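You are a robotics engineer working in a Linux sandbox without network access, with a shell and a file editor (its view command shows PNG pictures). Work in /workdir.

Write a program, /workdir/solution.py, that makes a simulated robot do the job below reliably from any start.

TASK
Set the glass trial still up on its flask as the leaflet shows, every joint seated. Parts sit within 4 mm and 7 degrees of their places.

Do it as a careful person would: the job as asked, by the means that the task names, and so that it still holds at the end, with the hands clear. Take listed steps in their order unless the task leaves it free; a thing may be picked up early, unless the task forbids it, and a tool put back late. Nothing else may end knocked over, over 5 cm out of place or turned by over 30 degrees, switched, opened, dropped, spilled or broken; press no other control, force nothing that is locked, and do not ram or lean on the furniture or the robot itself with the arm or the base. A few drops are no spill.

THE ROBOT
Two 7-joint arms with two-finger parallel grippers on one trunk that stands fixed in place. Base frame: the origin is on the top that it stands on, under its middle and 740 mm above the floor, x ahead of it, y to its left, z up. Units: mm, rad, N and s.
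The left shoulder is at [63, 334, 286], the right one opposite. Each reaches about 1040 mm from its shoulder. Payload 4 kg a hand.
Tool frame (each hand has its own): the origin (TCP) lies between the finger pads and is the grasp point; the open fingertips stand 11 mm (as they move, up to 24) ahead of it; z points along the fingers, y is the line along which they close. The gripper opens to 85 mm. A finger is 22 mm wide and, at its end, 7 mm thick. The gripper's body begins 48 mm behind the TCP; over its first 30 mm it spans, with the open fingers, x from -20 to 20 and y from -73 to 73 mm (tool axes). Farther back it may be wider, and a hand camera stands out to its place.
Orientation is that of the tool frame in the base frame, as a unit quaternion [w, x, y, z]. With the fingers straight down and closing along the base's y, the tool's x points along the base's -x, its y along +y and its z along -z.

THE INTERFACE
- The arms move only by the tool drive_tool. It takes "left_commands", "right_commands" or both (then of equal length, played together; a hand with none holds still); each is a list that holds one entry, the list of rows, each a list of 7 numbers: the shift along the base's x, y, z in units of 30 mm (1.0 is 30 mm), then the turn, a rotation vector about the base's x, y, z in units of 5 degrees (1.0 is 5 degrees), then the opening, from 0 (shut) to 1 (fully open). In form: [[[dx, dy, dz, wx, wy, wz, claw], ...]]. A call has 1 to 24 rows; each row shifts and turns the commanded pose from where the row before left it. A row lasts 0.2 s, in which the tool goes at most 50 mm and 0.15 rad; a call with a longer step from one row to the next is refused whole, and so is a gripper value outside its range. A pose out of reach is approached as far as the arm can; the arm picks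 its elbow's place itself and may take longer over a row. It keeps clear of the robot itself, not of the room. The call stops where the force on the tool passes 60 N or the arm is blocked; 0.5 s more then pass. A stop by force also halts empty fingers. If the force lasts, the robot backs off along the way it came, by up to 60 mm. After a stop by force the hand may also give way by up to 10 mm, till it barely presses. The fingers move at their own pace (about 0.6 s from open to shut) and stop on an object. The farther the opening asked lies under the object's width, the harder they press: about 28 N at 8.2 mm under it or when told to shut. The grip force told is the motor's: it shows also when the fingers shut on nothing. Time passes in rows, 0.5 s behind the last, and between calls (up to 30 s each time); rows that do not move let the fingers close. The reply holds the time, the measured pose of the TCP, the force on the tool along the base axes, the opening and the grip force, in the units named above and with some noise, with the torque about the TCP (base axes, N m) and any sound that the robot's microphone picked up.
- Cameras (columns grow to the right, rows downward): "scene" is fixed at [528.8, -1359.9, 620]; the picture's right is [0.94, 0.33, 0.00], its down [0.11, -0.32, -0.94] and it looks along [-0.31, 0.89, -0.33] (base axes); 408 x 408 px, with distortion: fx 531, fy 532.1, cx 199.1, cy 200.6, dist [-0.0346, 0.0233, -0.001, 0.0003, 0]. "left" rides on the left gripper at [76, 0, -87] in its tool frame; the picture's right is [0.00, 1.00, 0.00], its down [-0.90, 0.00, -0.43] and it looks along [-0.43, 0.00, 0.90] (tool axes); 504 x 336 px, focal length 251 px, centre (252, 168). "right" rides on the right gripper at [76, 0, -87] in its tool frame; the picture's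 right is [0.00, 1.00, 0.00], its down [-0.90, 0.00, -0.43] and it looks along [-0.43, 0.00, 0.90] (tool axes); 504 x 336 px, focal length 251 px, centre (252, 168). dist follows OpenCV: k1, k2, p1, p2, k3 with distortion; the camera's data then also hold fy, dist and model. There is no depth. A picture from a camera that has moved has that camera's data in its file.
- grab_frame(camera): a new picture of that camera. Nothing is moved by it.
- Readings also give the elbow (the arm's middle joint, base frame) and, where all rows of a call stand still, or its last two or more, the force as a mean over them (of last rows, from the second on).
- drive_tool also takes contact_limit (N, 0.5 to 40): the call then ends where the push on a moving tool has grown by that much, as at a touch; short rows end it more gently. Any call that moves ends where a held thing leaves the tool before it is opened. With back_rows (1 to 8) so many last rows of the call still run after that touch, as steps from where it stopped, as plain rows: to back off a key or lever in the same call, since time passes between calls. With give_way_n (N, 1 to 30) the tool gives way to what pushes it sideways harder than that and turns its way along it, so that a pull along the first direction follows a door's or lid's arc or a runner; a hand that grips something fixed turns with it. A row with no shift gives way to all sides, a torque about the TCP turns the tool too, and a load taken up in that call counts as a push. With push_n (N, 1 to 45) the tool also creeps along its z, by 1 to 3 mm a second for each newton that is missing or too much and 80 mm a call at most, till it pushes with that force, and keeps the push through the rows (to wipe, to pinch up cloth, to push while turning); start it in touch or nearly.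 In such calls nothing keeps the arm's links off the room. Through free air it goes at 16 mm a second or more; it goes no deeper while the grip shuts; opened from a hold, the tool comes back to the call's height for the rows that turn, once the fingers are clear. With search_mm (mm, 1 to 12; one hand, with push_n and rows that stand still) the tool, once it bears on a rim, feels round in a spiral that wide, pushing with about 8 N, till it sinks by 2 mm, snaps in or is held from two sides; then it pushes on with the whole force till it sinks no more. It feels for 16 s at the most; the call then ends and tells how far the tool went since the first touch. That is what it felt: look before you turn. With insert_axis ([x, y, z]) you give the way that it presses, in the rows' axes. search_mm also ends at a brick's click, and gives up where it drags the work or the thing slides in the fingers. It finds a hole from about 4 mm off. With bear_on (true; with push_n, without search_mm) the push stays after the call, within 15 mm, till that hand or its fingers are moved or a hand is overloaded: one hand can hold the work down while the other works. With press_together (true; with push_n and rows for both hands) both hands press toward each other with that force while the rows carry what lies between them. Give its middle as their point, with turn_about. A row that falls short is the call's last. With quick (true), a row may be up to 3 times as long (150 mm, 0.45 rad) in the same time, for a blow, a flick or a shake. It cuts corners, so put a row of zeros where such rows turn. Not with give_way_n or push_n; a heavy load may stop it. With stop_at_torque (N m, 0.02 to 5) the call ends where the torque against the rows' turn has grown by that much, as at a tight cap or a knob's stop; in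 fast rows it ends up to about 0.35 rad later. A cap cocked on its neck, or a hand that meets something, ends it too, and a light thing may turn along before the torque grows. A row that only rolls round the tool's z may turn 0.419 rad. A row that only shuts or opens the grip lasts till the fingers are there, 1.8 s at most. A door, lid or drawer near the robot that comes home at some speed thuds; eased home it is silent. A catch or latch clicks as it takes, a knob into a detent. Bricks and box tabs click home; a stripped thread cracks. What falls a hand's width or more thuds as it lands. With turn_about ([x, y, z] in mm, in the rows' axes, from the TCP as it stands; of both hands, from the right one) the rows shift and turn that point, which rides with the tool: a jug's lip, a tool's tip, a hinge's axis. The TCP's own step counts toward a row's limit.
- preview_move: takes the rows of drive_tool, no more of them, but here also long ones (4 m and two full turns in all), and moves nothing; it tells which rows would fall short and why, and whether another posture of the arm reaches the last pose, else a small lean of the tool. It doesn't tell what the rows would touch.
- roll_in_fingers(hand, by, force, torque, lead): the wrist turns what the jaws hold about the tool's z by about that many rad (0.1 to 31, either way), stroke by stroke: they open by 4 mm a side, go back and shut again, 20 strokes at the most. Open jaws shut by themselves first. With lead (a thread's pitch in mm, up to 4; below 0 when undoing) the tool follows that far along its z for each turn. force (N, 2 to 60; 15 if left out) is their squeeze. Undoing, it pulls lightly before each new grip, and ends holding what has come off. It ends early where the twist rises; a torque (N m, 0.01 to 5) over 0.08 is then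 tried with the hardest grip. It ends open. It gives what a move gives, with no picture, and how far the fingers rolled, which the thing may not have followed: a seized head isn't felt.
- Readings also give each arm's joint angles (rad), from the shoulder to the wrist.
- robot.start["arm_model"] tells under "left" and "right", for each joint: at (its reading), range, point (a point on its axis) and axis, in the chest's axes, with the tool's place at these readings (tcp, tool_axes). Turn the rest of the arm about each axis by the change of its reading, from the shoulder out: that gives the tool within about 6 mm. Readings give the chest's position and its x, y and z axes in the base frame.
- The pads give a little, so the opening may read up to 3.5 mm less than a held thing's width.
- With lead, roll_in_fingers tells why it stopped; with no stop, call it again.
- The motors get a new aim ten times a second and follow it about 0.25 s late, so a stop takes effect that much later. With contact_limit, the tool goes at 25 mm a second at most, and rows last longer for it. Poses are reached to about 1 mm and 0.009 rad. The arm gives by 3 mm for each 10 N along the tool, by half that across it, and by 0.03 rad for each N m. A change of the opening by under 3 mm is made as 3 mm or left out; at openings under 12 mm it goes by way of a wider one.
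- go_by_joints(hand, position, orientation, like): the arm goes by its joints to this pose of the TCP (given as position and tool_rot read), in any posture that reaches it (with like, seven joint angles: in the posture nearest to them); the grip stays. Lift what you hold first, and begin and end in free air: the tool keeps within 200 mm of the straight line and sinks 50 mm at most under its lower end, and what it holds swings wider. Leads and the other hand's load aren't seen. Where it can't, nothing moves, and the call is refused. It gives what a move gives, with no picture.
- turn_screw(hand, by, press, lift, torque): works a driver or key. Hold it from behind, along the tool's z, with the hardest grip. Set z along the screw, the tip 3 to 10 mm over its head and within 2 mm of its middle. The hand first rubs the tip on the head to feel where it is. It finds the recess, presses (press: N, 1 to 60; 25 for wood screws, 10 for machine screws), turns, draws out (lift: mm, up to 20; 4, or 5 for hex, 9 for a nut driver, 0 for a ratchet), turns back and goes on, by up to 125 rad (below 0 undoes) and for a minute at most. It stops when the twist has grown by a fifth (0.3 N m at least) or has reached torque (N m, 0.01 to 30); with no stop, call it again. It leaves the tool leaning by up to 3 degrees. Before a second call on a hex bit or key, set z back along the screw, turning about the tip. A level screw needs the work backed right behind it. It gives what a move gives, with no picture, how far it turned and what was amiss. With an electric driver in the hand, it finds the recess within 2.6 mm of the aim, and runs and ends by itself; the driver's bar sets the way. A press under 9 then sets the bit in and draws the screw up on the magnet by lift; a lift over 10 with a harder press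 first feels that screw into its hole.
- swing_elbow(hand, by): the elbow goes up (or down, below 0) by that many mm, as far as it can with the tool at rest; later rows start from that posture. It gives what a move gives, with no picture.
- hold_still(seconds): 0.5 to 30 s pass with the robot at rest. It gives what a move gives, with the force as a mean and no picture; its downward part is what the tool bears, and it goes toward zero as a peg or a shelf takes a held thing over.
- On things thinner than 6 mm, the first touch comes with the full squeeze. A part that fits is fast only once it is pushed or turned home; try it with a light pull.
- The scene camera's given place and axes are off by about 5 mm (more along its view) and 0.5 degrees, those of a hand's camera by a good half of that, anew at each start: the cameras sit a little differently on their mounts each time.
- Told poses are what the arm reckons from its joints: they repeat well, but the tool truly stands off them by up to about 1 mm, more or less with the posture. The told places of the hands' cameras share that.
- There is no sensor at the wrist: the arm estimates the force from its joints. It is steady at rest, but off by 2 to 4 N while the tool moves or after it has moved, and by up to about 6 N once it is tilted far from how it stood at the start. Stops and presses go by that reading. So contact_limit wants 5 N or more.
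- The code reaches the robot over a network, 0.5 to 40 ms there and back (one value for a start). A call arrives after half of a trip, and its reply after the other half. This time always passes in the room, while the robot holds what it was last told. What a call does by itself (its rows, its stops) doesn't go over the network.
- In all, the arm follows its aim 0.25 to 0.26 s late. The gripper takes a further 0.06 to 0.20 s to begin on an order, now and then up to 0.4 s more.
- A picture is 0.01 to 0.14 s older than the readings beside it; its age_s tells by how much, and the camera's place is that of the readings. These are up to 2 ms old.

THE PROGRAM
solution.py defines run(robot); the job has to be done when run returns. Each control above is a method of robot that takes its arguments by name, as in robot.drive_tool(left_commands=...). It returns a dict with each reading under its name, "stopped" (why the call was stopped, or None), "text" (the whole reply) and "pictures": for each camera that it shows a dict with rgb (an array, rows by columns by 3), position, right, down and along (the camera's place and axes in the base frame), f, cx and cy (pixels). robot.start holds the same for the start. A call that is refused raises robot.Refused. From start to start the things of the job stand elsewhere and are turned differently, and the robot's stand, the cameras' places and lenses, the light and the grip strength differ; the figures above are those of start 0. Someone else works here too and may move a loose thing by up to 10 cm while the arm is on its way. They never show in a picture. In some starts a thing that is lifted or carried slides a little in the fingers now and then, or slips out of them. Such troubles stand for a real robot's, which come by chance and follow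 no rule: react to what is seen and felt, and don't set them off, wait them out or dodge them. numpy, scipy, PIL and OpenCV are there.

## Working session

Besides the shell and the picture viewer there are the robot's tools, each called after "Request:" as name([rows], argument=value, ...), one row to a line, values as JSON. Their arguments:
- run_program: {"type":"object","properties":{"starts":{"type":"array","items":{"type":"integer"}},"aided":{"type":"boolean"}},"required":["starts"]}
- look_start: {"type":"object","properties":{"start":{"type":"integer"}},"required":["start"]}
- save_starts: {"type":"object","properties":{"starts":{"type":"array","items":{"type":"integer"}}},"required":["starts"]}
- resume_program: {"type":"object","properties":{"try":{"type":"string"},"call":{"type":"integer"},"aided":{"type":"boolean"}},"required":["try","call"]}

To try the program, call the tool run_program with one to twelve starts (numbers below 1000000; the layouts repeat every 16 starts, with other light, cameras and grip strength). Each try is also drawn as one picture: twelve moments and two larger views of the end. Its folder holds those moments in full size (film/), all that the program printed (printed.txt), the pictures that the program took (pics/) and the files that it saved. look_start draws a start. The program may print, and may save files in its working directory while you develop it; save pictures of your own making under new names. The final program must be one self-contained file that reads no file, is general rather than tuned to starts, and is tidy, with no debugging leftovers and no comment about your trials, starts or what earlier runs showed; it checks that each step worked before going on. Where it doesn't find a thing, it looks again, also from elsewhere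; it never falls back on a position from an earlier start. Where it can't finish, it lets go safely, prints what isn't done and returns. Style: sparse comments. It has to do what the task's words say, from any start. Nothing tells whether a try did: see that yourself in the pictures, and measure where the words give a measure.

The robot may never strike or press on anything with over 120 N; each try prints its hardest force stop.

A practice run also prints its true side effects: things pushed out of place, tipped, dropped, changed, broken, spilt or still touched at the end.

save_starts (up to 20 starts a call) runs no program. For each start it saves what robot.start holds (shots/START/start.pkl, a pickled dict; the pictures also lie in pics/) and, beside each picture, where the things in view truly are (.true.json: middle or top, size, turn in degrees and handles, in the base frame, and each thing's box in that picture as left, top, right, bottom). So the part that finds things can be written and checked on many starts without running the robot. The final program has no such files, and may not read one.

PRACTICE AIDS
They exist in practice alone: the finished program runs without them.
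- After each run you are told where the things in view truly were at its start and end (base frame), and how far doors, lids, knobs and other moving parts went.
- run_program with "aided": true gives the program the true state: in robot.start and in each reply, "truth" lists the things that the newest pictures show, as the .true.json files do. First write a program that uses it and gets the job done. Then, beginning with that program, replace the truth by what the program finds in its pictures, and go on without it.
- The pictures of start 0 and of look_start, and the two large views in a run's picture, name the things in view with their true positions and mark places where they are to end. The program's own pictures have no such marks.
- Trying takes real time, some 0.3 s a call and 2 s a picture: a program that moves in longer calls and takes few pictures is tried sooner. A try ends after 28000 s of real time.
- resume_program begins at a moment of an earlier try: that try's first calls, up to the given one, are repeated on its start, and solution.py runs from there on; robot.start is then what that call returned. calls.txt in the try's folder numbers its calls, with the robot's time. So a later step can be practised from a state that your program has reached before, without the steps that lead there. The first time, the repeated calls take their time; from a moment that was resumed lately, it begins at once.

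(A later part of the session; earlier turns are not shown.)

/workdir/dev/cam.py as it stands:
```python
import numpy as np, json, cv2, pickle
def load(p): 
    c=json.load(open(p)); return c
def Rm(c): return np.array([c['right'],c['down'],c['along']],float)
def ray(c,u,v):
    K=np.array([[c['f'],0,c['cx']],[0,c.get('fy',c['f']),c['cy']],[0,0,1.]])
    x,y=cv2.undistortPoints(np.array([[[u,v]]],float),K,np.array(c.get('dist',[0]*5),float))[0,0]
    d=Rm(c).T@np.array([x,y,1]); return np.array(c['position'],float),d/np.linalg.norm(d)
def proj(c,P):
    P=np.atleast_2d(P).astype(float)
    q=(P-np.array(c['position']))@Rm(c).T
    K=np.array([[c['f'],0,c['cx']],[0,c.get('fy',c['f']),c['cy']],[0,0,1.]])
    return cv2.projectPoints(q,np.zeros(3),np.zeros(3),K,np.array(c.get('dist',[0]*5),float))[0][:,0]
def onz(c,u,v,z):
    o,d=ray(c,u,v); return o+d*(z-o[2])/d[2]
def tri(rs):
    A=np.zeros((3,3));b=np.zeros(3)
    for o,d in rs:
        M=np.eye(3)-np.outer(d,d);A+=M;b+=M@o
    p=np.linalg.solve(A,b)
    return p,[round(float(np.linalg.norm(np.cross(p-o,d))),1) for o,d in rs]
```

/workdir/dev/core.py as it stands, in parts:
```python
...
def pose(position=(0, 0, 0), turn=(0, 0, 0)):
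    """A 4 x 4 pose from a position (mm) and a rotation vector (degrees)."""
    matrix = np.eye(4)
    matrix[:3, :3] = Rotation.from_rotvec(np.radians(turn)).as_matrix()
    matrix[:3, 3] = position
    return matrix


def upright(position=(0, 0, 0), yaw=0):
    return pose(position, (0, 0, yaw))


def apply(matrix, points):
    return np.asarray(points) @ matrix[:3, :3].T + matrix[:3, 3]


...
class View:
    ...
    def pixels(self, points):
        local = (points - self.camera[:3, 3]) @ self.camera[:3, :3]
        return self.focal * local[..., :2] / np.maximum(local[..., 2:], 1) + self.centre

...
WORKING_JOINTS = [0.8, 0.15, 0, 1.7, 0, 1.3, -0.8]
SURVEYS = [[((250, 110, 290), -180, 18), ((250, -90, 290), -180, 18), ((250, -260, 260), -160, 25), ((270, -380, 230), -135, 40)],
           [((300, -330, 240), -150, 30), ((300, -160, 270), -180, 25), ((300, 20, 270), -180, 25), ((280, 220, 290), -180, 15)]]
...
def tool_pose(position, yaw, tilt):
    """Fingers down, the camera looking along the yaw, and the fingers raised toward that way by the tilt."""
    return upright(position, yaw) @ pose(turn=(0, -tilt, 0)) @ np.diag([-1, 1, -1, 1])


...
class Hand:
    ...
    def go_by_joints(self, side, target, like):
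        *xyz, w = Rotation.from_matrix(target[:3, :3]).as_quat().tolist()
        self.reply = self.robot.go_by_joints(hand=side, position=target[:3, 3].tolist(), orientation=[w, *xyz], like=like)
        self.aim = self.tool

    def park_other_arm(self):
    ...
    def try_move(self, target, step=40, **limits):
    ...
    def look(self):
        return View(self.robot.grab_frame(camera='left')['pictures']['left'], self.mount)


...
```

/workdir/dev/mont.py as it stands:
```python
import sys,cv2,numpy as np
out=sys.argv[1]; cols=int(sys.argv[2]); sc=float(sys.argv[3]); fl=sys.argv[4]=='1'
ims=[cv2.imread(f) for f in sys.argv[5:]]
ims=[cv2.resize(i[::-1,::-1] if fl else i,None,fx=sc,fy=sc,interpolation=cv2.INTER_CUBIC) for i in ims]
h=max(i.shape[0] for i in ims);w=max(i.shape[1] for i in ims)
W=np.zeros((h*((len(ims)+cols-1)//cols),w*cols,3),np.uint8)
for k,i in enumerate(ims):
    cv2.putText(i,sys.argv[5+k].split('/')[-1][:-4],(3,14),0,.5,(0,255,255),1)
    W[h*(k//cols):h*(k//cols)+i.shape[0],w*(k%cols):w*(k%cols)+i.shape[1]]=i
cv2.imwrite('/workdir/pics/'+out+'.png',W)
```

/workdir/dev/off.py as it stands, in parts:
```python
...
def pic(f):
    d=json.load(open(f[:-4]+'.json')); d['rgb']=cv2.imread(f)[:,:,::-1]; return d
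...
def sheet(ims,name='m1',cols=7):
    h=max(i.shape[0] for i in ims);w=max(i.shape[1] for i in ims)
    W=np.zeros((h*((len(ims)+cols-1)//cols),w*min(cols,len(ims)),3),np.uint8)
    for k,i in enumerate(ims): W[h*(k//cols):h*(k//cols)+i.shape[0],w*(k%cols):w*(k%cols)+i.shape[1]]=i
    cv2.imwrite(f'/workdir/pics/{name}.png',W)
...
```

```bash
cd /workdir; cat dev/rect.py; cat runs/003_start1/solution.py | tail -40; cat runs/003_start1/printed.txt | head -20; python3 dev/mont.py m1 4 1 0 $(for s in 0 1 2 3 4 5 6 7 8 9 10 11 12 13 14 15; do ls shots/$s/pics/*scene.png; done)
```

```text
from cam import *
def rect(pk,x,y0,y1,z0,z1,s=7):
    c=pickle.load(open(pk,'rb')) if isinstance(pk,str) else pk
    Y,Z=np.meshgrid(np.arange(y0,y1,1/s),np.arange(z1,z0,-1/s))
    uv=proj(c,np.c_[np.full(Y.size,x),Y.ravel(),Z.ravel()]).reshape(*Y.shape,2).astype(np.float32)
    im=cv2.remap(np.ascontiguousarray(c['rgb'][:,:,::-1]),uv[...,0]-.5,uv[...,1]-.5,cv2.INTER_CUBIC)
    for z in range(int(np.ceil(z0/5)*5),z1,5):
        r=int((z1-z)*s); cv2.line(im,(0,r),(14 if z%10==0 else 7,r),(0,0,255),1);cv2.line(im,(im.shape[1]-10,r),(im.shape[1],r),(0,0,255),1)
        if z%10==0: cv2.putText(im,str(z),(15,r+4),0,.4,(0,0,255),1)
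    for y in range(int(np.ceil(y0/5)*5),y1,5):
        r=int((y-y0)*s); cv2.line(im,(r,0),(r,14 if y%10==0 else 7),(0,0,255),1)
        if y%20==0: cv2.putText(im,str(y),(r-12,26),0,.4,(0,0,255),1)
    return im
if __name__=='__main__':
    R='../runs/004_start1/'
    ims=[rect(R+f'v{v:02d}.pkl',165,y-w,y+w,40,165,6) for v,y,w in[(5,5,22),(6,71,22),(7,137,22),(13,-305,22),(14,-371,28),(15,-437,22),(16,-502,15)]]
    cv2.imwrite('../pics/a.png',np.hstack(ims))
    def pose(s,h): return np.array(s.last[h+'_position'],float),q2R(s.last[h+'_tool_rot'])
    def rows(s,h,p,R,claw,step,rs):
        p0,R0=s.pose(h)
        p=p0 if p is None else np.array(p,float); R=R0 if R is None else R
        w=Rot.from_matrix(R@R0.T).as_rotvec()
        n=max(1,int(np.ceil(max(np.linalg.norm(p-p0)/step,np.linalg.norm(w)/rs))))
        return [[float(x) for x in [*((p-p0)/30/n),*(np.degrees(w)/5/n),claw]]]*n
    def move(s,h,p=None,R=None,claw=None,step=40,rs=0.13,**kw):
        if claw is not None: s.claw[h]=claw
        rows=s.rows(h,p,R,s.claw[h],step,rs)
        for i in range(0,len(rows),24):
            s.last=s.r.drive_tool(**{h+'_commands':[rows[i:i+24]]},**kw)
            if s.last['stopped']: break
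        s.say(h,p,R); return s.last
    def say(s,h,p=None,R=None):
        p1,R1=s.pose(h); L=s.last
        print(h,'t',L['clock'],'at',p1,'err',None if p is None else p1-p,None if R is None else np.degrees(Rot.from_matrix(R1@R.T).as_rotvec()),'F',L[h+'_force'],'w',L[h+'_gripper_width'],L[h+'_grasp_force'],'q',L[h+'_joint angles'],L['stopped'])
    def joints(s,h,p,R,like=None):
        kw={} if like is None else {'like':[float(x) for x in like]}
        try:
            s.last=s.r.go_by_joints(hand=h,position=[float(x) for x in p],orientation=R2q(R),**kw); s.say(h,p,R); return True
        except s.r.Refused as e:
            print('refused',e); return False
    def grab(s,cam,name):
        r=s.r.grab_frame(camera=cam); pic=r['pictures'][cam]
        d=dict(pic); 
        if cam!='scene': d['tcp']=s.last[cam+'_position']; d['rot']=s.last[cam+'_tool_rot']; d['w']=s.last[cam+'_gripper_width']
        pickle.dump(d,open(name+'.pkl','wb'))
        cv2.imwrite(name+'.png',np.asarray(pic['rgb'])[:,:,::-1]); return pic
PLANS={1: [('right', [-27.4, -598.1, 290.2], [[0.87779, -0.07918, -0.47245], [-0.06972, -0.99686, 0.03752], [-0.47394, 0.0, -0.88056]], [-1.012, 0.006, 0.36, 2.041, 0.494, 1.279, 1.104]), ('right', [-125.0, -643.0, 266.4], [[0.87082, 0.13712, -0.4721], [0.12054, -0.99055, -0.06535], [-0.4766, -0.0, -0.87912]], [-1.203, 0.063, 0.539, 2.077, 0.559, 0.931, 1.554]), ('right', [-139.6, -541.0, 266.4], [[0.87779, -0.07918, -0.47245], [-0.06972, -0.99686, 0.03752], [-0.47394, 0.0, -0.88056]], [-1.187, -0.126, 0.562, 2.232, 0.65, 1.065, 1.33]), ('right', [-93.9, -638.7, 181.6], [[0.90044, 0.13712, -0.41281], [0.12464, -0.99055, -0.05714], [-0.41675, -0.0, -0.90902]], [-1.171, 0.214, 0.583, 2.232, 0.491, 0.657, 1.492]), ('right', [-108.5, -536.0, 181.6], [[0.90746, -0.07918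, -0.41261], [-0.07207, -0.99686, 0.03277], [-0.4139, -0.0, -0.91032]], [-1.105, 0.039, 0.691, 2.423, 0.623, 0.725, 1.235]), ('right', [-78.4, -583.1, 99.9], [[0.97568, 0.02949, -0.21723], [0.02878, -0.99957, -0.00641], [-0.21732, 0.0, -0.9761]], [-1.442, 0.327, 0.51, 2.41, 0.128, 0.365, 1.834])], 3: [('left', [-33.0, -156.6, 283.7], [[0.7877, 0.19339, -0.58491], [0.15527, -0.98112, -0.11529], [-0.59616, -0.0, -0.80286]], [1.263, 0.44, -0.165, 1.582, -0.622, 1.177, -1.345]), ('left', [-142.0, -161.0, 265.8], [[0.67622, -0.13358, -0.72449], [-0.09114, -0.99104, 0.09765], [-0.73104, -0.0, -0.68234]], [1.353, 0.647, -0.293, 1.439, -0.676, 1.261, -1.189]), ('left', [-123.8, -240.5, 264.9], [[0.61583, 0.38596, -0.68687], [0.25765, -0.92251, -0.28737], [-0.74456, 0.0, -0.66756]], [1.353, 0.567, -0.241, 1.598, -0.901, 0.87, -1.369]), ('left', [-119.7, -153.5, 196.9], [[0.79813, -0.13358, -0.58749], [-0.10758, -0.99104, 0.07919], [-0.59281, 0.0, -0.80534]], [1.423, 0.651, -0.23, 1.535, -0.558, 1.103, -1.187]), ('left', [-97.0, -232.0, 203.0], [[0.72749, 0.46761, -0.50209], [0.38486, -0.88393, -0.26561], [-0.56802, -0.0, -0.82302]], [1.506, 0.568, -0.1, 1.63, -0.709, 0.767, -1.592]), ('left', [-75.4, -165.0, 136.4], [[0.9356, 0.19339, -0.29539], [0.18442, -0.98112, -0.05823], [-0.30108, -0.0, -0.9536]], [1.656, 0.601, -0.006, 1.667, -0.399, 0.827, -1.59]), ('left', [-33.0, -156.6, 283.7], [[0.7877, 0.19339, -0.58491], [0.15527, -0.98112, -0.11529], [-0.59616, -0.0, -0.80286]], [1.279, 0.439, -0.142, 1.583, -0.632, 1.183, -1.337])]}
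def run(robot):
    b=B(robot); st=1 if robot.start['right_position'][1]<-600 else 3
    for i,(h,p,R,q) in enumerate(PLANS[st]):
        R=Rot.from_matrix(R).as_matrix()
        if i==0:
            b.move(h,b.pose(h)[0]*[1,1,0]+[0,0,400],claw=1)
            b.joints(h,p,R,q)
        else: b.move(h,p,R,step=25)
        b.grab(h,f'leaf{st}_{i}')
    b.grab('scene','sc')
right t 0.9 at [ 166.9 -662.2  400.8] err [-0.1  0.1  0.8] None F [0.4, -1.2, -1.8] w 85.1 0.1 q [-0.977, 0.075, 0.316, 1.482, -0.023, 1.585, -1.848] None
right t 10.1 at [ -27.1 -598.3  290. ] err [ 0.3 -0.2 -0.2] [-0.12  0.09 -0.16] F [0.5, -0.5, 0.2] w 85.1 0.1 q [-1.052, 0.009, 0.318, 2.039, 0.494, 1.281, 1.098] None
right t 12.4 at [-124.3 -642.9  266.7] err [0.7 0.1 0.3] [ 0.11 -0.02  0.02] F [-0.1, 0.6, -1.0] w 85.1 0.0 q [-1.239, 0.063, 0.497, 2.073, 0.559, 0.939, 1.553] None
right t 14.7 at [-140.9 -541.   266.6] err [-1.3  0.   0.2] [0.08 0.08 0.15] F [0.5, -0.3, 0.1] w 85.1 0.1 q [-1.25, -0.119, 0.51, 2.231, 0.644, 1.058, 1.346] None
right t 16.4 at [ -93.7 -638.5  180.4] err [ 0.2  0.2 -1.2] [ 0.28  0.17 -0.08] F [-2.0, 0.6, 1.5] w 85.1 0.1 q [-1.236, 0.215, 0.501, 2.227, 0.518, 0.672, 1.456] None
right t 18.0 at [-108.8 -535.9  181.6] err [-0.3  0.1  0. ] [-0.6  -0.28  0.21] F [0.2, -0.6, 1.3] w 85.1 0.0 q [-1.218, 0.028, 0.576, 2.426, 0.632, 0.719, 1.229] None
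right t 19.3 at [ -79.4 -583.5  100.4] err [-1.  -0.4  0.5] [ 0.37  0.31 -0.35] F [0.4, 0.8, 1.8] w 85.1 0.1 q [-1.499, 0.323, 0.431, 2.4, 0.215, 0.38, 1.731] None
```

View /workdir/pics/m1.png

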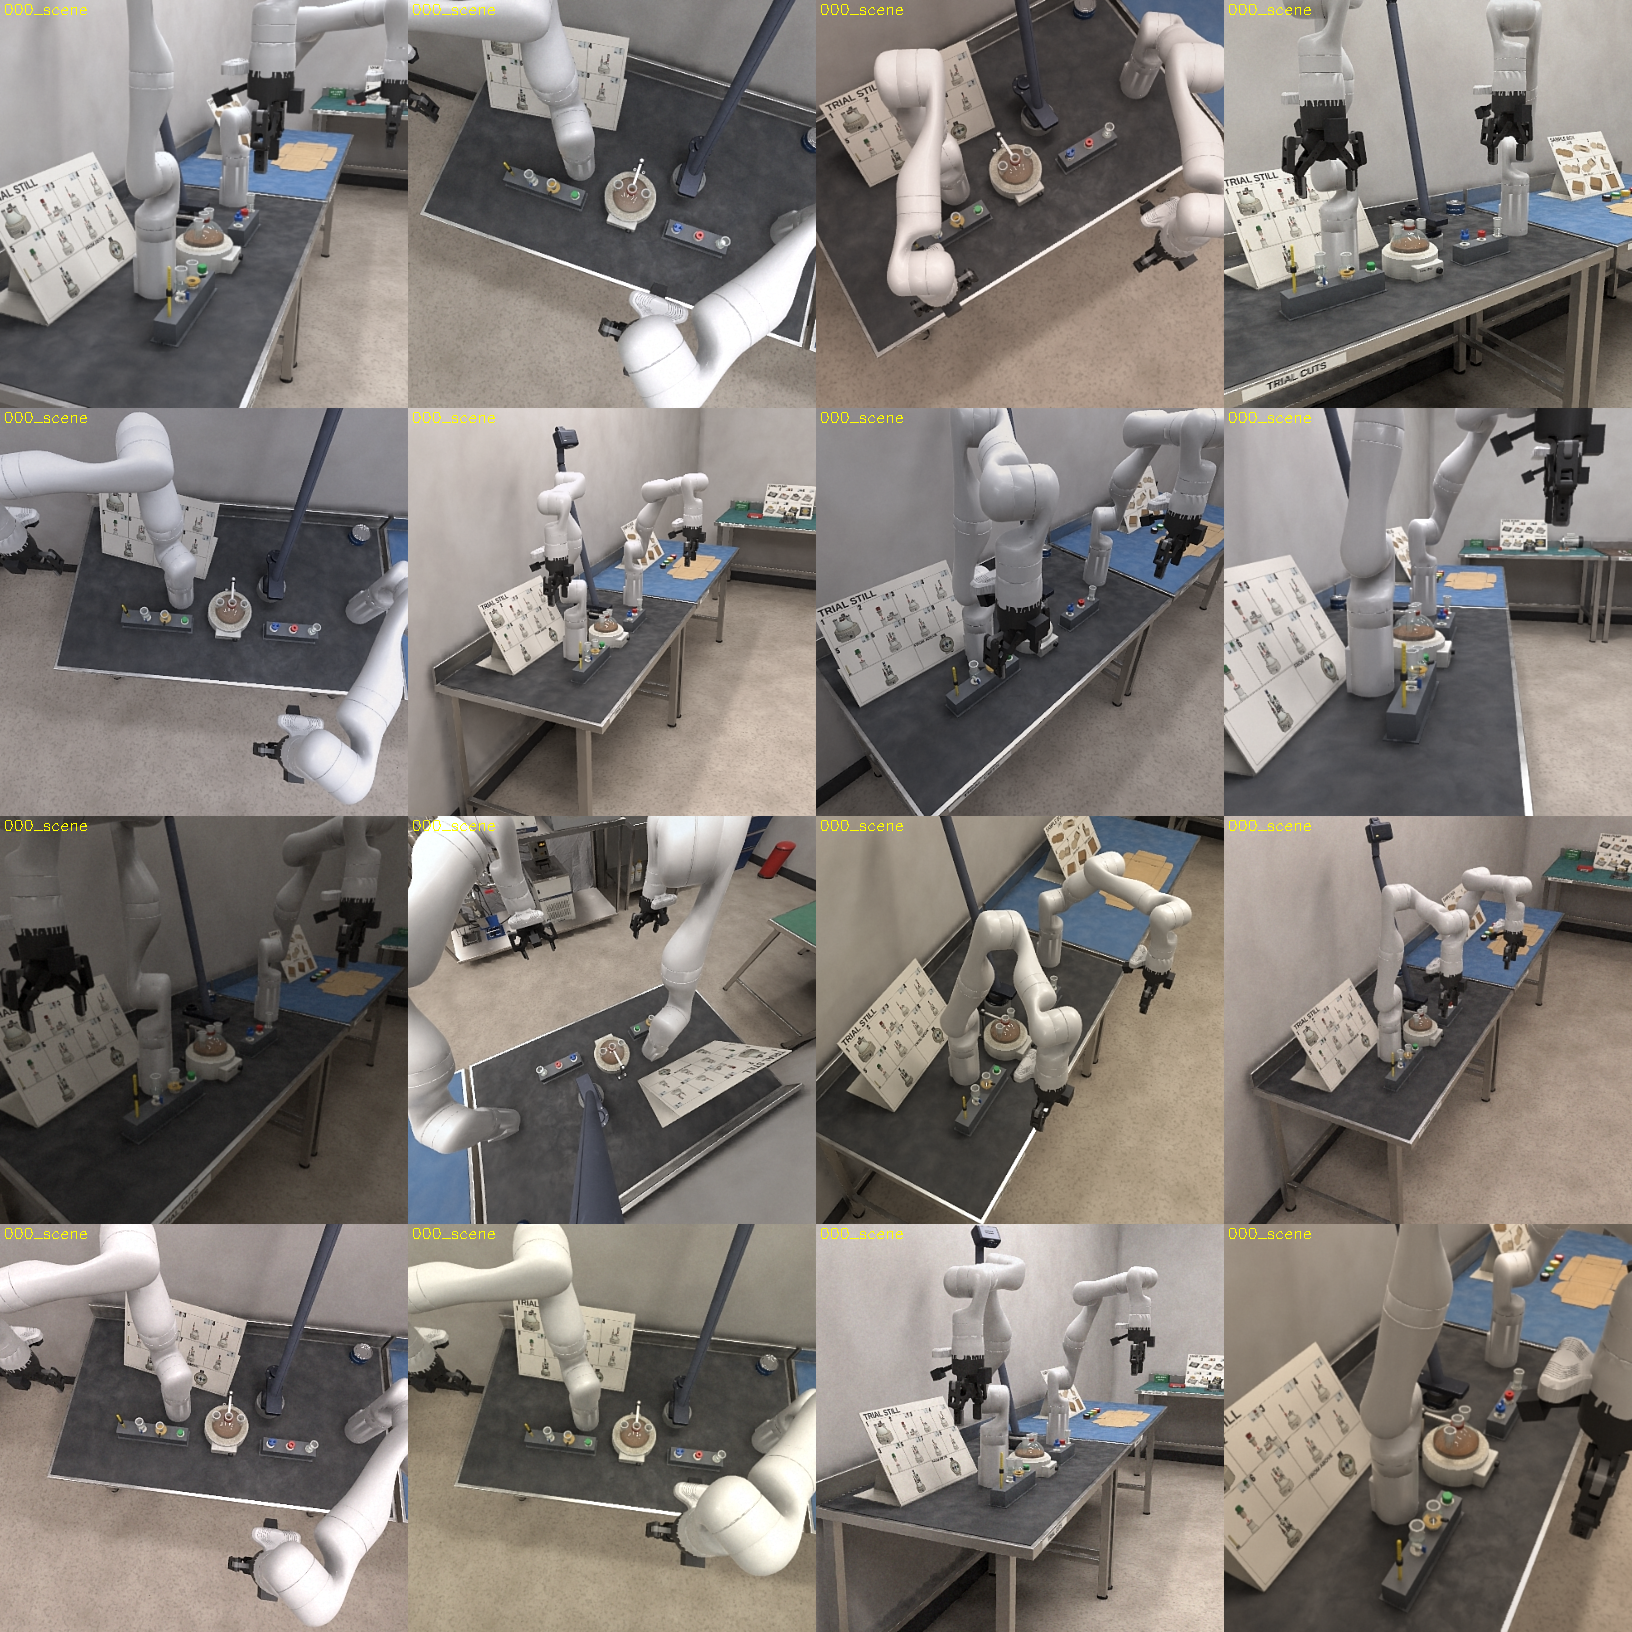

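```bash
cd /workdir; python3 dev/mont.py m1 3 1 1 runs/011_start26/pics/0{06,08,10,13,15,18,20,22}_left.png runs/011_start27/pics/013_left.png; cat dev/plans.txt | head -c 600; sed -n 1,40p dev/kin.py
```

```text
[('left', [251.4, -150.0, 335.3], [[0.99954, 0.0, -0.03021], [0.0, -1.0, 0.0], [-0.03021, 0.0, -0.99954]], [1.137, 0.514, -0.066, 1.083, 0.004, 1.556, -1.194]), ('left', [167.8, -150.0, 260.4], [[0.97887, 0.0, -0.2045], [0.0, -1.0, 0.0], [-0.2045, 0.0, -0.97887]], [1.147, 0.523, -0.132, 1.336, -0.133, 1.351, -1.23]), ('left', [113.1, -150.0, 193.9], [[0.99113, 0.0, -0.13286], [0.0, -1.0, 0.0], [-0.13286, 0.0, -0.99113]], [1.294, 0.535, -0.125, 1.532, -0.076, 1.102, -1.367]), ('left', [175.1, -150.0, 187.9], [[0.73301, 0.0, -0.68022], [0.0, -1.0, 0.0], [-0.68022, 0.0, -0.73301]], [0.835, 0.843,import numpy as np,pickle
from scipy.spatial.transform import Rotation as Rot
S=pickle.load(open('/workdir/shots/0/start.pkl','rb'))
class Arm:
    def __init__(s,h):
        m=S['arm_model'][h]; s.at=np.array(m['at']); s.rng=np.array(m['range']); c=np.array([0,0,285.9])
        s.pt=np.array(m['point'])+c; s.ax=np.array(m['axis']); s.ax/=np.linalg.norm(s.ax,axis=1)[:,None]
        s.tcp=np.array(m['tcp'])+c; s.R=Rot.from_matrix(np.array(m['tool_axes']).T).as_matrix()
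    def fk(s,q):
        R=np.eye(3);t=np.zeros(3);P=[];A=[]
        for i in range(7):
            P.append(R@s.pt[i]+t);A.append(R@s.ax[i])
            Ri=Rot.from_rotvec(A[-1]*(q[i]-s.at[i])).as_matrix()
            t=Ri@(t-P[-1])+P[-1];R=Ri@R
        return R@s.tcp+t,R@s.R,np.array(P),np.array(A)
    def ik(s,p,R,q0,it=150):
        q=np.array(q0,float)
        for k in range(it):
            pp,RR,P,A=s.fk(q)
            e=np.r_[(p-pp)/300,Rot.from_matrix(R@RR.T).as_rotvec()]
            if np.linalg.norm(e)<1e-4: break
            J=np.vstack([np.cross(A,pp-P).T/300,A.T])
            fr=np.ones(7,bool)
            for _ in range(3):
                Jf=J*fr; dq=Jf.T@np.linalg.solve(Jf@Jf.T+1e-3*np.eye(6),e)
                bad=((q>=s.rng[:,1]-0.021)&(dq>0))|((q<=s.rng[:,0]+0.021)&(dq<0))
                if not (bad&fr).any(): break
                fr&=~bad
            dq*=min(1,0.3/max(1e-9,abs(dq).max()))
            q=np.clip(q+dq,s.rng[:,0]+0.02,s.rng[:,1]-0.02)
        return q,np.linalg.norm(e)
    def sols(s,p,R,n=30,seed=0):
        rg=np.random.default_rng(seed);o=[]
        for i in range(n):
            q,e=s.ik(p,R,rg.uniform(s.rng[:,0],s.rng[:,1])*0.8,60)
            if e<1e-3: o.append(q)
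        return o
```

View /workdir/pics/m1.png

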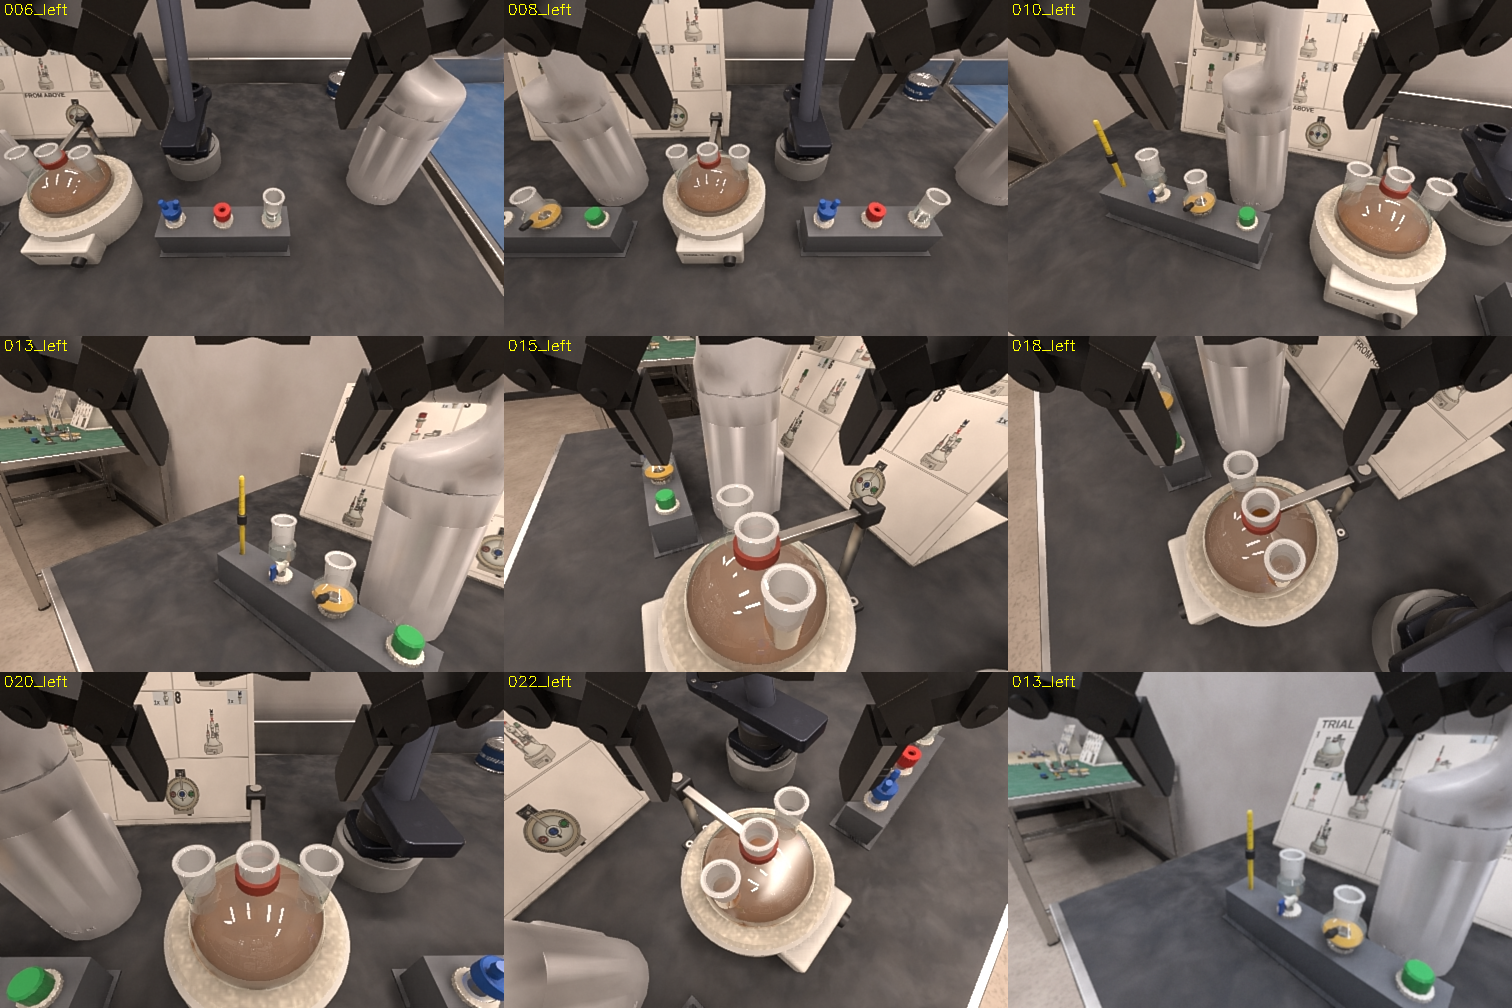

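```bash
cd /workdir; cat > dev/e7.py <<'E'

def run(robot):
    h=Hand(robot)
    h.park_other_arm()
    h.go_by_joints('left', tool_pose(*SURVEYS[0][0]), WORKING_JOINTS)
    h.claw=1
    h.try_move(tool_pose((150,-150,330),-150,20))
    for st in [((-30,-160,300),-140,35),((-70,-220,280),-125,42),((-60,-220,260),-165,35)]:
        h.try_move(tool_pose(*st)); h.look()
    h.try_move(tool_pose((150,-150,330),-150,20))
    h.try_move(tool_pose(*SURVEYS[0][0]))
    T=np.eye(4); T[:3,:3]=Rotation.from_matrix([[0.87779, -0.07918, -0.47245], [-0.06972, -0.99686, 0.03752], [-0.47394, 0.0, -0.88056]]).as_matrix(); T[:3,3]=[-27.4, -598.1, 290.2]
    h.go_by_joints('right',T,[-1.012, 0.006, 0.36, 2.041, 0.494, 1.279, 1.104])
    robot.grab_frame(camera='right')
    robot.drive_tool(right_commands=[[[-0.5,0.9,-0.4,0,0,-0.6,1]]*4])
    robot.grab_frame(camera='right')
E
cat dev/core.py dev/e7.py > solution.py
```

```text
(no output)
```

Request:
run_program(starts=[0,1,2,3,4,5,6,7])

```text
start 0: the program ran to its end; ended at 38 s after 15 calls; force stops 0; side effects: none; picture: runs/012_start0/film.png
truly, at the start (base frame, mm): packed column middle [165.0, 137.0, 66.0], turned 90.0 degrees; still head middle [171.0, -371.0, 68.0], turned 90.0 degrees; cold finger middle [165.0, 5.0, 51.0], turned 90.0 degrees; thermometer adapter middle [165.0, 71.0, 52.0], turned 90.0 degrees; thermometer middle [165.0, -502.0, 81.0], turned 90.0 degrees; feed funnel middle [166.0, -437.0, 76.0], turned 90.0 degrees; stopper middle [165.0, -305.0, 49.0], turned 90.0 degrees
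truly, at the end (base frame, mm): packed column middle [165.0, 137.0, 66.0], turned 90.0 degrees; still head middle [171.0, -371.0, 68.0], turned 90.0 degrees; cold finger middle [165.0, 5.0, 51.0], turned 90.0 degrees; thermometer adapter middle [165.0, 71.0, 52.0], turned 90.0 degrees; thermometer middle [165.0, -502.0, 81.0], turned 90.0 degrees; feed funnel middle [166.0, -437.0, 76.0], turned 90.0 degrees; stopper middle [165.0, -305.0, 49.0], turned 90.0 degrees; trial still leaflet middle [-173.0, -340.0, 133.0], turned 87.0 degrees

start 1: the program ran to its end; ended at 31 s after 15 calls; force stops 0; side effects: none; picture: runs/012_start1/film.png
truly, at the start (base frame, mm): packed column middle [165.0, 137.0, 66.0], turned 90.0 degrees; still head middle [171.0, -371.0, 68.0], turned 90.0 degrees; cold finger middle [165.0, 5.0, 51.0], turned 90.0 degrees; thermometer adapter middle [165.0, 71.0, 52.0], turned 90.0 degrees; thermometer middle [165.0, -502.0, 81.0], turned 90.0 degrees; feed funnel middle [166.0, -437.0, 76.0], turned 90.0 degrees; stopper middle [165.0, -305.0, 49.0], turned 90.0 degrees
truly, at the end (base frame, mm): packed column middle [165.0, 137.0, 66.0], turned 90.0 degrees; still head middle [171.0, -371.0, 68.0], turned 90.0 degrees; cold finger middle [165.0, 5.0, 51.0], turned 90.0 degrees; thermometer adapter middle [165.0, 71.0, 52.0], turned 90.0 degrees; thermometer middle [165.0, -502.0, 81.0], turned 90.0 degrees; feed funnel middle [166.0, -437.0, 76.0], turned 90.0 degrees; stopper middle [165.0, -305.0, 49.0], turned 90.0 degrees; trial still leaflet middle [-160.0, -483.0, 133.0], turned 97.0 degrees

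start 2: the program ran to its end; ended at 36 s after 15 calls; force stops 0; side effects: none; picture: runs/012_start2/film.png
truly, at the start (base frame, mm): packed column middle [165.0, 137.0, 66.0], turned 90.0 degrees; still head middle [171.0, -371.0, 68.0], turned 90.0 degrees; cold finger middle [165.0, 5.0, 51.0], turned 90.0 degrees; thermometer adapter middle [165.0, 71.0, 52.0], turned 90.0 degrees; feed funnel middle [166.0, -437.0, 76.0], turned 90.0 degrees; stopper middle [165.0, -305.0, 49.0], turned 90.0 degrees
truly, at the end (base frame, mm): packed column middle [165.0, 137.0, 66.0], turned 90.0 degrees; still head middle [171.0, -371.0, 68.0], turned 90.0 degrees; cold finger middle [165.0, 5.0, 51.0], turned 90.0 degrees; thermometer adapter middle [165.0, 71.0, 52.0], turned 90.0 degrees; thermometer middle [165.0, -502.0, 81.0], turned 90.0 degrees; feed funnel middle [166.0, -437.0, 76.0], turned 90.0 degrees; stopper middle [165.0, -305.0, 49.0], turned 90.0 degrees; trial still leaflet middle [-162.0, -324.0, 133.0], turned 86.0 degrees

start 3: the program ran to its end; ended at 34 s after 15 calls; force stops 0; side effects: none; picture: runs/012_start3/film.png
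truly, at the start (base frame, mm): packed column middle [165.0, 137.0, 66.0], turned 90.0 degrees; still head middle [171.0, -371.0, 68.0], turned 90.0 degrees; cold finger middle [165.0, 5.0, 51.0], turned 90.0 degrees; thermometer adapter middle [165.0, 71.0, 52.0], turned 90.0 degrees; thermometer middle [165.0, -502.0, 81.0], turned 90.0 degrees; feed funnel middle [166.0, -437.0, 76.0], turned 90.0 degrees; stopper middle [165.0, -305.0, 49.0], turned 90.0 degrees
truly, at the end (base frame, mm): packed column middle [165.0, 137.0, 66.0], turned 90.0 degrees; still head middle [171.0, -371.0, 68.0], turned 90.0 degrees; cold finger middle [165.0, 5.0, 51.0], turned 90.0 degrees; thermometer adapter middle [165.0, 71.0, 52.0], turned 90.0 degrees; thermometer middle [165.0, -502.0, 81.0], turned 90.0 degrees; feed funnel middle [166.0, -437.0, 76.0], turned 90.0 degrees; stopper middle [165.0, -305.0, 49.0], turned 90.0 degrees; trial still leaflet middle [-149.0, -338.0, 133.0], turned 102.0 degrees

start 4: the program ran to its end; ended at 33 s after 15 calls; force stops 0; side effects: none; picture: runs/012_start4/film.png
truly, at the start (base frame, mm): packed column middle [165.0, 137.0, 66.0], turned 90.0 degrees; still head middle [171.0, -371.0, 68.0], turned 90.0 degrees; cold finger middle [165.0, 5.0, 51.0], turned 90.0 degrees; thermometer adapter middle [165.0, 71.0, 52.0], turned 90.0 degrees; thermometer middle [165.0, -502.0, 81.0], turned 90.0 degrees; feed funnel middle [166.0, -437.0, 76.0], turned 90.0 degrees; stopper middle [165.0, -305.0, 49.0], turned 90.0 degrees
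truly, at the end (base frame, mm): packed column middle [165.0, 137.0, 66.0], turned 90.0 degrees; still head middle [171.0, -371.0, 68.0], turned 90.0 degrees; cold finger middle [165.0, 5.0, 51.0], turned 90.0 degrees; thermometer adapter middle [165.0, 71.0, 52.0], turned 90.0 degrees; thermometer middle [165.0, -502.0, 81.0], turned 90.0 degrees; feed funnel middle [166.0, -437.0, 76.0], turned 90.0 degrees; stopper middle [165.0, -305.0, 49.0], turned 90.0 degrees; trial still leaflet middle [-154.0, -435.0, 133.0], turned 79.0 degrees

start 5: the program ran to its end; ended at 33 s after 15 calls; force stops 0; side effects: none; picture: runs/012_start5/film.png
truly, at the start (base frame, mm): packed column middle [165.0, 137.0, 66.0], turned 90.0 degrees; still head middle [171.0, -371.0, 68.0], turned 90.0 degrees; cold finger middle [165.0, 5.0, 51.0], turned 90.0 degrees; thermometer adapter middle [165.0, 71.0, 52.0], turned 90.0 degrees; thermometer middle [165.0, -502.0, 81.0], turned 90.0 degrees; feed funnel middle [167.0, -437.0, 76.0], turned 90.0 degrees; stopper middle [165.0, -305.0, 49.0], turned 90.0 degrees
truly, at the end (base frame, mm): packed column middle [165.0, 137.0, 66.0], turned 90.0 degrees; still head middle [171.0, -371.0, 68.0], turned 90.0 degrees; cold finger middle [165.0, 5.0, 51.0], turned 90.0 degrees; thermometer adapter middle [165.0, 71.0, 52.0], turned 90.0 degrees; thermometer middle [165.0, -502.0, 81.0], turned 90.0 degrees; feed funnel middle [167.0, -437.0, 76.0], turned 90.0 degrees; stopper middle [165.0, -305.0, 49.0], turned 90.0 degrees; trial still leaflet middle [-166.0, -361.0, 133.0], turned 85.0 degrees

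start 6: the program ran to its end; ended at 34 s after 15 calls; force stops 0; side effects: none; picture: runs/012_start6/film.png
truly, at the start (base frame, mm): packed column middle [165.0, 137.0, 66.0], turned 90.0 degrees; still head middle [171.0, -371.0, 68.0], turned 90.0 degrees; cold finger middle [165.0, 5.0, 51.0], turned 90.0 degrees; thermometer adapter middle [165.0, 71.0, 52.0], turned 90.0 degrees; thermometer middle [165.0, -502.0, 81.0], turned 90.0 degrees; feed funnel middle [166.0, -437.0, 76.0], turned 90.0 degrees; stopper middle [165.0, -305.0, 49.0], turned 90.0 degrees
truly, at the end (base frame, mm): packed column middle [165.0, 137.0, 66.0], turned 90.0 degrees; still head middle [171.0, -371.0, 68.0], turned 90.0 degrees; cold finger middle [165.0, 5.0, 51.0], turned 90.0 degrees; thermometer adapter middle [165.0, 71.0, 52.0], turned 90.0 degrees; thermometer middle [165.0, -502.0, 81.0], turned 90.0 degrees; feed funnel middle [166.0, -437.0, 76.0], turned 90.0 degrees; stopper middle [165.0, -305.0, 49.0], turned 90.0 degrees; trial still leaflet middle [-112.0, -494.0, 133.0], turned 86.0 degrees

start 7: the program ran to its end; ended at 35 s after 15 calls; force stops 0; side effects: none; picture: runs/012_start7/film.png
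truly, at the start (base frame, mm): packed column middle [165.0, 137.0, 66.0], turned 90.0 degrees; still head middle [171.0, -371.0, 68.0], turned 90.0 degrees; cold finger middle [165.0, 5.0, 51.0], turned 90.0 degrees; thermometer adapter middle [165.0, 71.0, 52.0], turned 90.0 degrees; thermometer middle [165.0, -502.0, 81.0], turned 90.0 degrees; feed funnel middle [167.0, -437.0, 76.0], turned 90.0 degrees; stopper middle [165.0, -305.0, 49.0], turned 90.0 degrees
truly, at the end (base frame, mm): packed column middle [165.0, 137.0, 66.0], turned 90.0 degrees; still head middle [171.0, -371.0, 68.0], turned 90.0 degrees; cold finger middle [165.0, 5.0, 51.0], turned 90.0 degrees; thermometer adapter middle [165.0, 71.0, 52.0], turned 90.0 degrees; thermometer middle [165.0, -502.0, 81.0], turned 90.0 degrees; feed funnel middle [167.0, -437.0, 76.0], turned 90.0 degrees; stopper middle [165.0, -305.0, 49.0], turned 90.0 degrees; trial still leaflet middle [-107.0, -441.0, 133.0], turned 88.0 degrees
```

Request:
run_program(starts=[8,9,10,11,12,13,14,15])

```text
start 8: the program ran to its end; ended at 31 s after 15 calls; force stops 0; side effects: none; picture: runs/013_start8/film.png
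truly, at the start (base frame, mm): packed column middle [165.0, 137.0, 66.0], turned 90.0 degrees; still head middle [171.0, -371.0, 68.0], turned 90.0 degrees; cold finger middle [165.0, 5.0, 51.0], turned 90.0 degrees; thermometer adapter middle [165.0, 71.0, 52.0], turned 90.0 degrees; thermometer middle [165.0, -502.0, 81.0], turned 90.0 degrees; feed funnel middle [166.0, -437.0, 76.0], turned 90.0 degrees; stopper middle [165.0, -305.0, 49.0], turned 90.0 degrees
truly, at the end (base frame, mm): packed column middle [165.0, 137.0, 66.0], turned 90.0 degrees; still head middle [171.0, -371.0, 68.0], turned 90.0 degrees; cold finger middle [165.0, 5.0, 51.0], turned 90.0 degrees; thermometer adapter middle [165.0, 71.0, 52.0], turned 90.0 degrees; thermometer middle [165.0, -502.0, 81.0], turned 90.0 degrees; feed funnel middle [166.0, -437.0, 76.0], turned 90.0 degrees; stopper middle [165.0, -305.0, 49.0], turned 90.0 degrees; trial still leaflet middle [-164.0, -445.0, 133.0], turned 98.0 degrees

start 9: the program ran to its end; ended at 35 s after 15 calls; force stops 0; side effects: none; picture: runs/013_start9/film.png
truly, at the start (base frame, mm): packed column middle [165.0, 137.0, 66.0], turned 90.0 degrees; still head middle [171.0, -371.0, 68.0], turned 90.0 degrees; cold finger middle [165.0, 5.0, 51.0], turned 90.0 degrees; thermometer adapter middle [165.0, 71.0, 52.0], turned 90.0 degrees; stopper middle [165.0, -305.0, 49.0], turned 90.0 degrees
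truly, at the end (base frame, mm): packed column middle [165.0, 137.0, 66.0], turned 90.0 degrees; still head middle [171.0, -371.0, 68.0], turned 90.0 degrees; cold finger middle [165.0, 5.0, 51.0], turned 90.0 degrees; thermometer adapter middle [165.0, 71.0, 52.0], turned 90.0 degrees; stopper middle [165.0, -305.0, 49.0], turned 90.0 degrees; trial still leaflet middle [-127.0, -409.0, 133.0], turned 89.0 degrees

start 10: the program ran to its end; ended at 35 s after 15 calls; force stops 0; side effects: none; picture: runs/013_start10/film.png
truly, at the start (base frame, mm): packed column middle [165.0, 137.0, 66.0], turned 90.0 degrees; still head middle [171.0, -371.0, 68.0], turned 90.0 degrees; thermometer middle [165.0, -502.0, 81.0], turned 90.0 degrees; feed funnel middle [166.0, -437.0, 76.0], turned 90.0 degrees; stopper middle [165.0, -305.0, 49.0], turned 90.0 degrees
truly, at the end (base frame, mm): packed column middle [165.0, 137.0, 66.0], turned 90.0 degrees; still head middle [171.0, -371.0, 68.0], turned 90.0 degrees; cold finger middle [165.0, 5.0, 51.0], turned 90.0 degrees; thermometer adapter middle [165.0, 71.0, 52.0], turned 90.0 degrees; thermometer middle [165.0, -502.0, 81.0], turned 90.0 degrees; feed funnel middle [166.0, -437.0, 76.0], turned 90.0 degrees; stopper middle [165.0, -305.0, 49.0], turned 90.0 degrees; trial still leaflet middle [-168.0, -361.0, 133.0], turned 92.0 degrees

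start 11: the program ran to its end; ended at 36 s after 15 calls; force stops 0; side effects: none; picture: runs/013_start11/film.png
truly, at the start (base frame, mm): still head middle [171.0, -371.0, 68.0], turned 90.0 degrees; thermometer middle [165.0, -502.0, 81.0], turned 90.0 degrees; feed funnel middle [167.0, -437.0, 76.0], turned 90.0 degrees; stopper middle [165.0, -305.0, 49.0], turned 90.0 degrees
truly, at the end (base frame, mm): packed column middle [165.0, 137.0, 66.0], turned 90.0 degrees; still head middle [171.0, -371.0, 68.0], turned 90.0 degrees; cold finger middle [165.0, 5.0, 51.0], turned 90.0 degrees; thermometer adapter middle [165.0, 71.0, 52.0], turned 90.0 degrees; thermometer middle [165.0, -502.0, 81.0], turned 90.0 degrees; feed funnel middle [167.0, -437.0, 76.0], turned 90.0 degrees; stopper middle [165.0, -305.0, 49.0], turned 90.0 degrees; trial still leaflet middle [-132.0, -433.0, 133.0], turned 91.0 degrees

start 12: the program ran to its end; ended at 33 s after 15 calls; force stops 0; side effects: none; picture: runs/013_start12/film.png
truly, at the start (base frame, mm): packed column middle [165.0, 137.0, 66.0], turned 90.0 degrees; still head middle [171.0, -371.0, 68.0], turned 90.0 degrees; cold finger middle [165.0, 5.0, 51.0], turned 90.0 degrees; thermometer adapter middle [165.0, 71.0, 52.0], turned 90.0 degrees; thermometer middle [165.0, -502.0, 81.0], turned 90.0 degrees; feed funnel middle [166.0, -437.0, 76.0], turned 90.0 degrees; stopper middle [165.0, -305.0, 49.0], turned 90.0 degrees
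truly, at the end (base frame, mm): packed column middle [165.0, 137.0, 66.0], turned 90.0 degrees; still head middle [171.0, -371.0, 68.0], turned 90.0 degrees; cold finger middle [165.0, 5.0, 51.0], turned 90.0 degrees; thermometer adapter middle [165.0, 71.0, 52.0], turned 90.0 degrees; thermometer middle [165.0, -502.0, 81.0], turned 90.0 degrees; feed funnel middle [166.0, -437.0, 76.0], turned 90.0 degrees; stopper middle [165.0, -305.0, 49.0], turned 90.0 degrees; trial still leaflet middle [-155.0, -345.0, 133.0], turned 78.0 degrees

start 13: the program ran to its end; ended at 31 s after 15 calls; force stops 0; side effects: none; picture: runs/013_start13/film.png
truly, at the start (base frame, mm): packed column middle [165.0, 137.0, 66.0], turned 90.0 degrees; still head middle [171.0, -371.0, 68.0], turned 90.0 degrees; cold finger middle [165.0, 5.0, 51.0], turned 90.0 degrees; thermometer adapter middle [165.0, 71.0, 52.0], turned 90.0 degrees; thermometer middle [165.0, -502.0, 81.0], turned 90.0 degrees; feed funnel middle [166.0, -437.0, 76.0], turned 90.0 degrees; stopper middle [165.0, -305.0, 49.0], turned 90.0 degrees
truly, at the end (base frame, mm): packed column middle [165.0, 137.0, 66.0], turned 90.0 degrees; still head middle [171.0, -371.0, 68.0], turned 90.0 degrees; cold finger middle [165.0, 5.0, 51.0], turned 90.0 degrees; thermometer adapter middle [165.0, 71.0, 52.0], turned 90.0 degrees; thermometer middle [165.0, -502.0, 81.0], turned 90.0 degrees; feed funnel middle [166.0, -437.0, 76.0], turned 90.0 degrees; stopper middle [165.0, -305.0, 49.0], turned 90.0 degrees; trial still leaflet middle [-182.0, -410.0, 133.0], turned 87.0 degrees

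start 14: the program ran to its end; ended at 33 s after 15 calls; force stops 0; side effects: none; picture: runs/013_start14/film.png
truly, at the start (base frame, mm): packed column middle [165.0, 137.0, 66.0], turned 90.0 degrees; still head middle [171.0, -371.0, 68.0], turned 90.0 degrees; cold finger middle [165.0, 5.0, 51.0], turned 90.0 degrees; thermometer adapter middle [165.0, 71.0, 52.0], turned 90.0 degrees; thermometer middle [165.0, -502.0, 81.0], turned 90.0 degrees; feed funnel middle [166.0, -437.0, 76.0], turned 90.0 degrees; stopper middle [165.0, -305.0, 49.0], turned 90.0 degrees
truly, at the end (base frame, mm): packed column middle [165.0, 137.0, 66.0], turned 90.0 degrees; still head middle [171.0, -371.0, 68.0], turned 90.0 degrees; cold finger middle [165.0, 5.0, 51.0], turned 90.0 degrees; thermometer adapter middle [165.0, 71.0, 52.0], turned 90.0 degrees; thermometer middle [165.0, -502.0, 81.0], turned 90.0 degrees; feed funnel middle [166.0, -437.0, 76.0], turned 90.0 degrees; stopper middle [165.0, -305.0, 49.0], turned 90.0 degrees; trial still leaflet middle [-166.0, -432.0, 133.0], turned 85.0 degrees

start 15: the program ran to its end; ended at 33 s after 15 calls; force stops 0; side effects: none; picture: runs/013_start15/film.png
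truly, at the start (base frame, mm): packed column middle [165.0, 137.0, 66.0], turned 90.0 degrees; still head middle [171.0, -371.0, 68.0], turned 90.0 degrees; cold finger middle [165.0, 5.0, 51.0], turned 90.0 degrees; thermometer adapter middle [165.0, 71.0, 52.0], turned 90.0 degrees; thermometer middle [165.0, -502.0, 81.0], turned 90.0 degrees; feed funnel middle [167.0, -437.0, 76.0], turned 90.0 degrees; stopper middle [165.0, -305.0, 49.0], turned 90.0 degrees
truly, at the end (base frame, mm): packed column middle [165.0, 137.0, 66.0], turned 90.0 degrees; still head middle [171.0, -371.0, 68.0], turned 90.0 degrees; cold finger middle [165.0, 5.0, 51.0], turned 90.0 degrees; thermometer adapter middle [165.0, 71.0, 52.0], turned 90.0 degrees; thermometer middle [165.0, -502.0, 81.0], turned 90.0 degrees; feed funnel middle [167.0, -437.0, 76.0], turned 90.0 degrees; stopper middle [165.0, -305.0, 49.0], turned 90.0 degrees; trial still leaflet middle [-154.0, -407.0, 133.0], turned 90.0 degrees
```

```bash
cd /workdir; cat > dev/v11.py <<'E'
from off import *
L={0:(-173,-340,87),1:(-160,-483,97),2:(-162,-324,86),3:(-149,-338,102),4:(-154,-435,79),5:(-166,-361,85),6:(-112,-494,86),7:(-107,-441,88),8:(-164,-445,98),9:(-127,-409,89),10:(-168,-361,92),11:(-132,-433,91),12:(-155,-345,78),13:(-182,-410,87),14:(-166,-432,85),15:(-154,-407,90)}
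sc=2
def rect(f,s,tilt=32):
    p=pic(f); v=View(p,np.eye(4)); x,y,a=L[s]
    T=upright((x,y,133),a-90)@pose(turn=(0,-tilt,0))
    Y,Z=np.meshgrid(np.arange(-210,210,1/sc),np.arange(170,-170,-1/sc))
    P=apply(T,np.c_[np.zeros(Y.size),Y.ravel(),Z.ravel()])
    uv=v.pixels(P).reshape(*Y.shape,2).astype(np.float32)
    im=cv2.remap(np.ascontiguousarray(p['rgb'][:,:,::-1]),uv,None,cv2.INTER_CUBIC)
    return im
if __name__=='__main__':
  ims=[]
  for s in (0,6):
    d=glob.glob(f'/workdir/runs/01[23]_start{s}/pics/*.png')
    ims+=[cv2.resize(rect(f,s),None,fx=.45,fy=.45,interpolation=cv2.INTER_AREA) for f in sorted(d) if '/000' not in f]
  sheet(ims,cols=5)
E
cd dev; python3 v11.py
```

```text
(no output)
```

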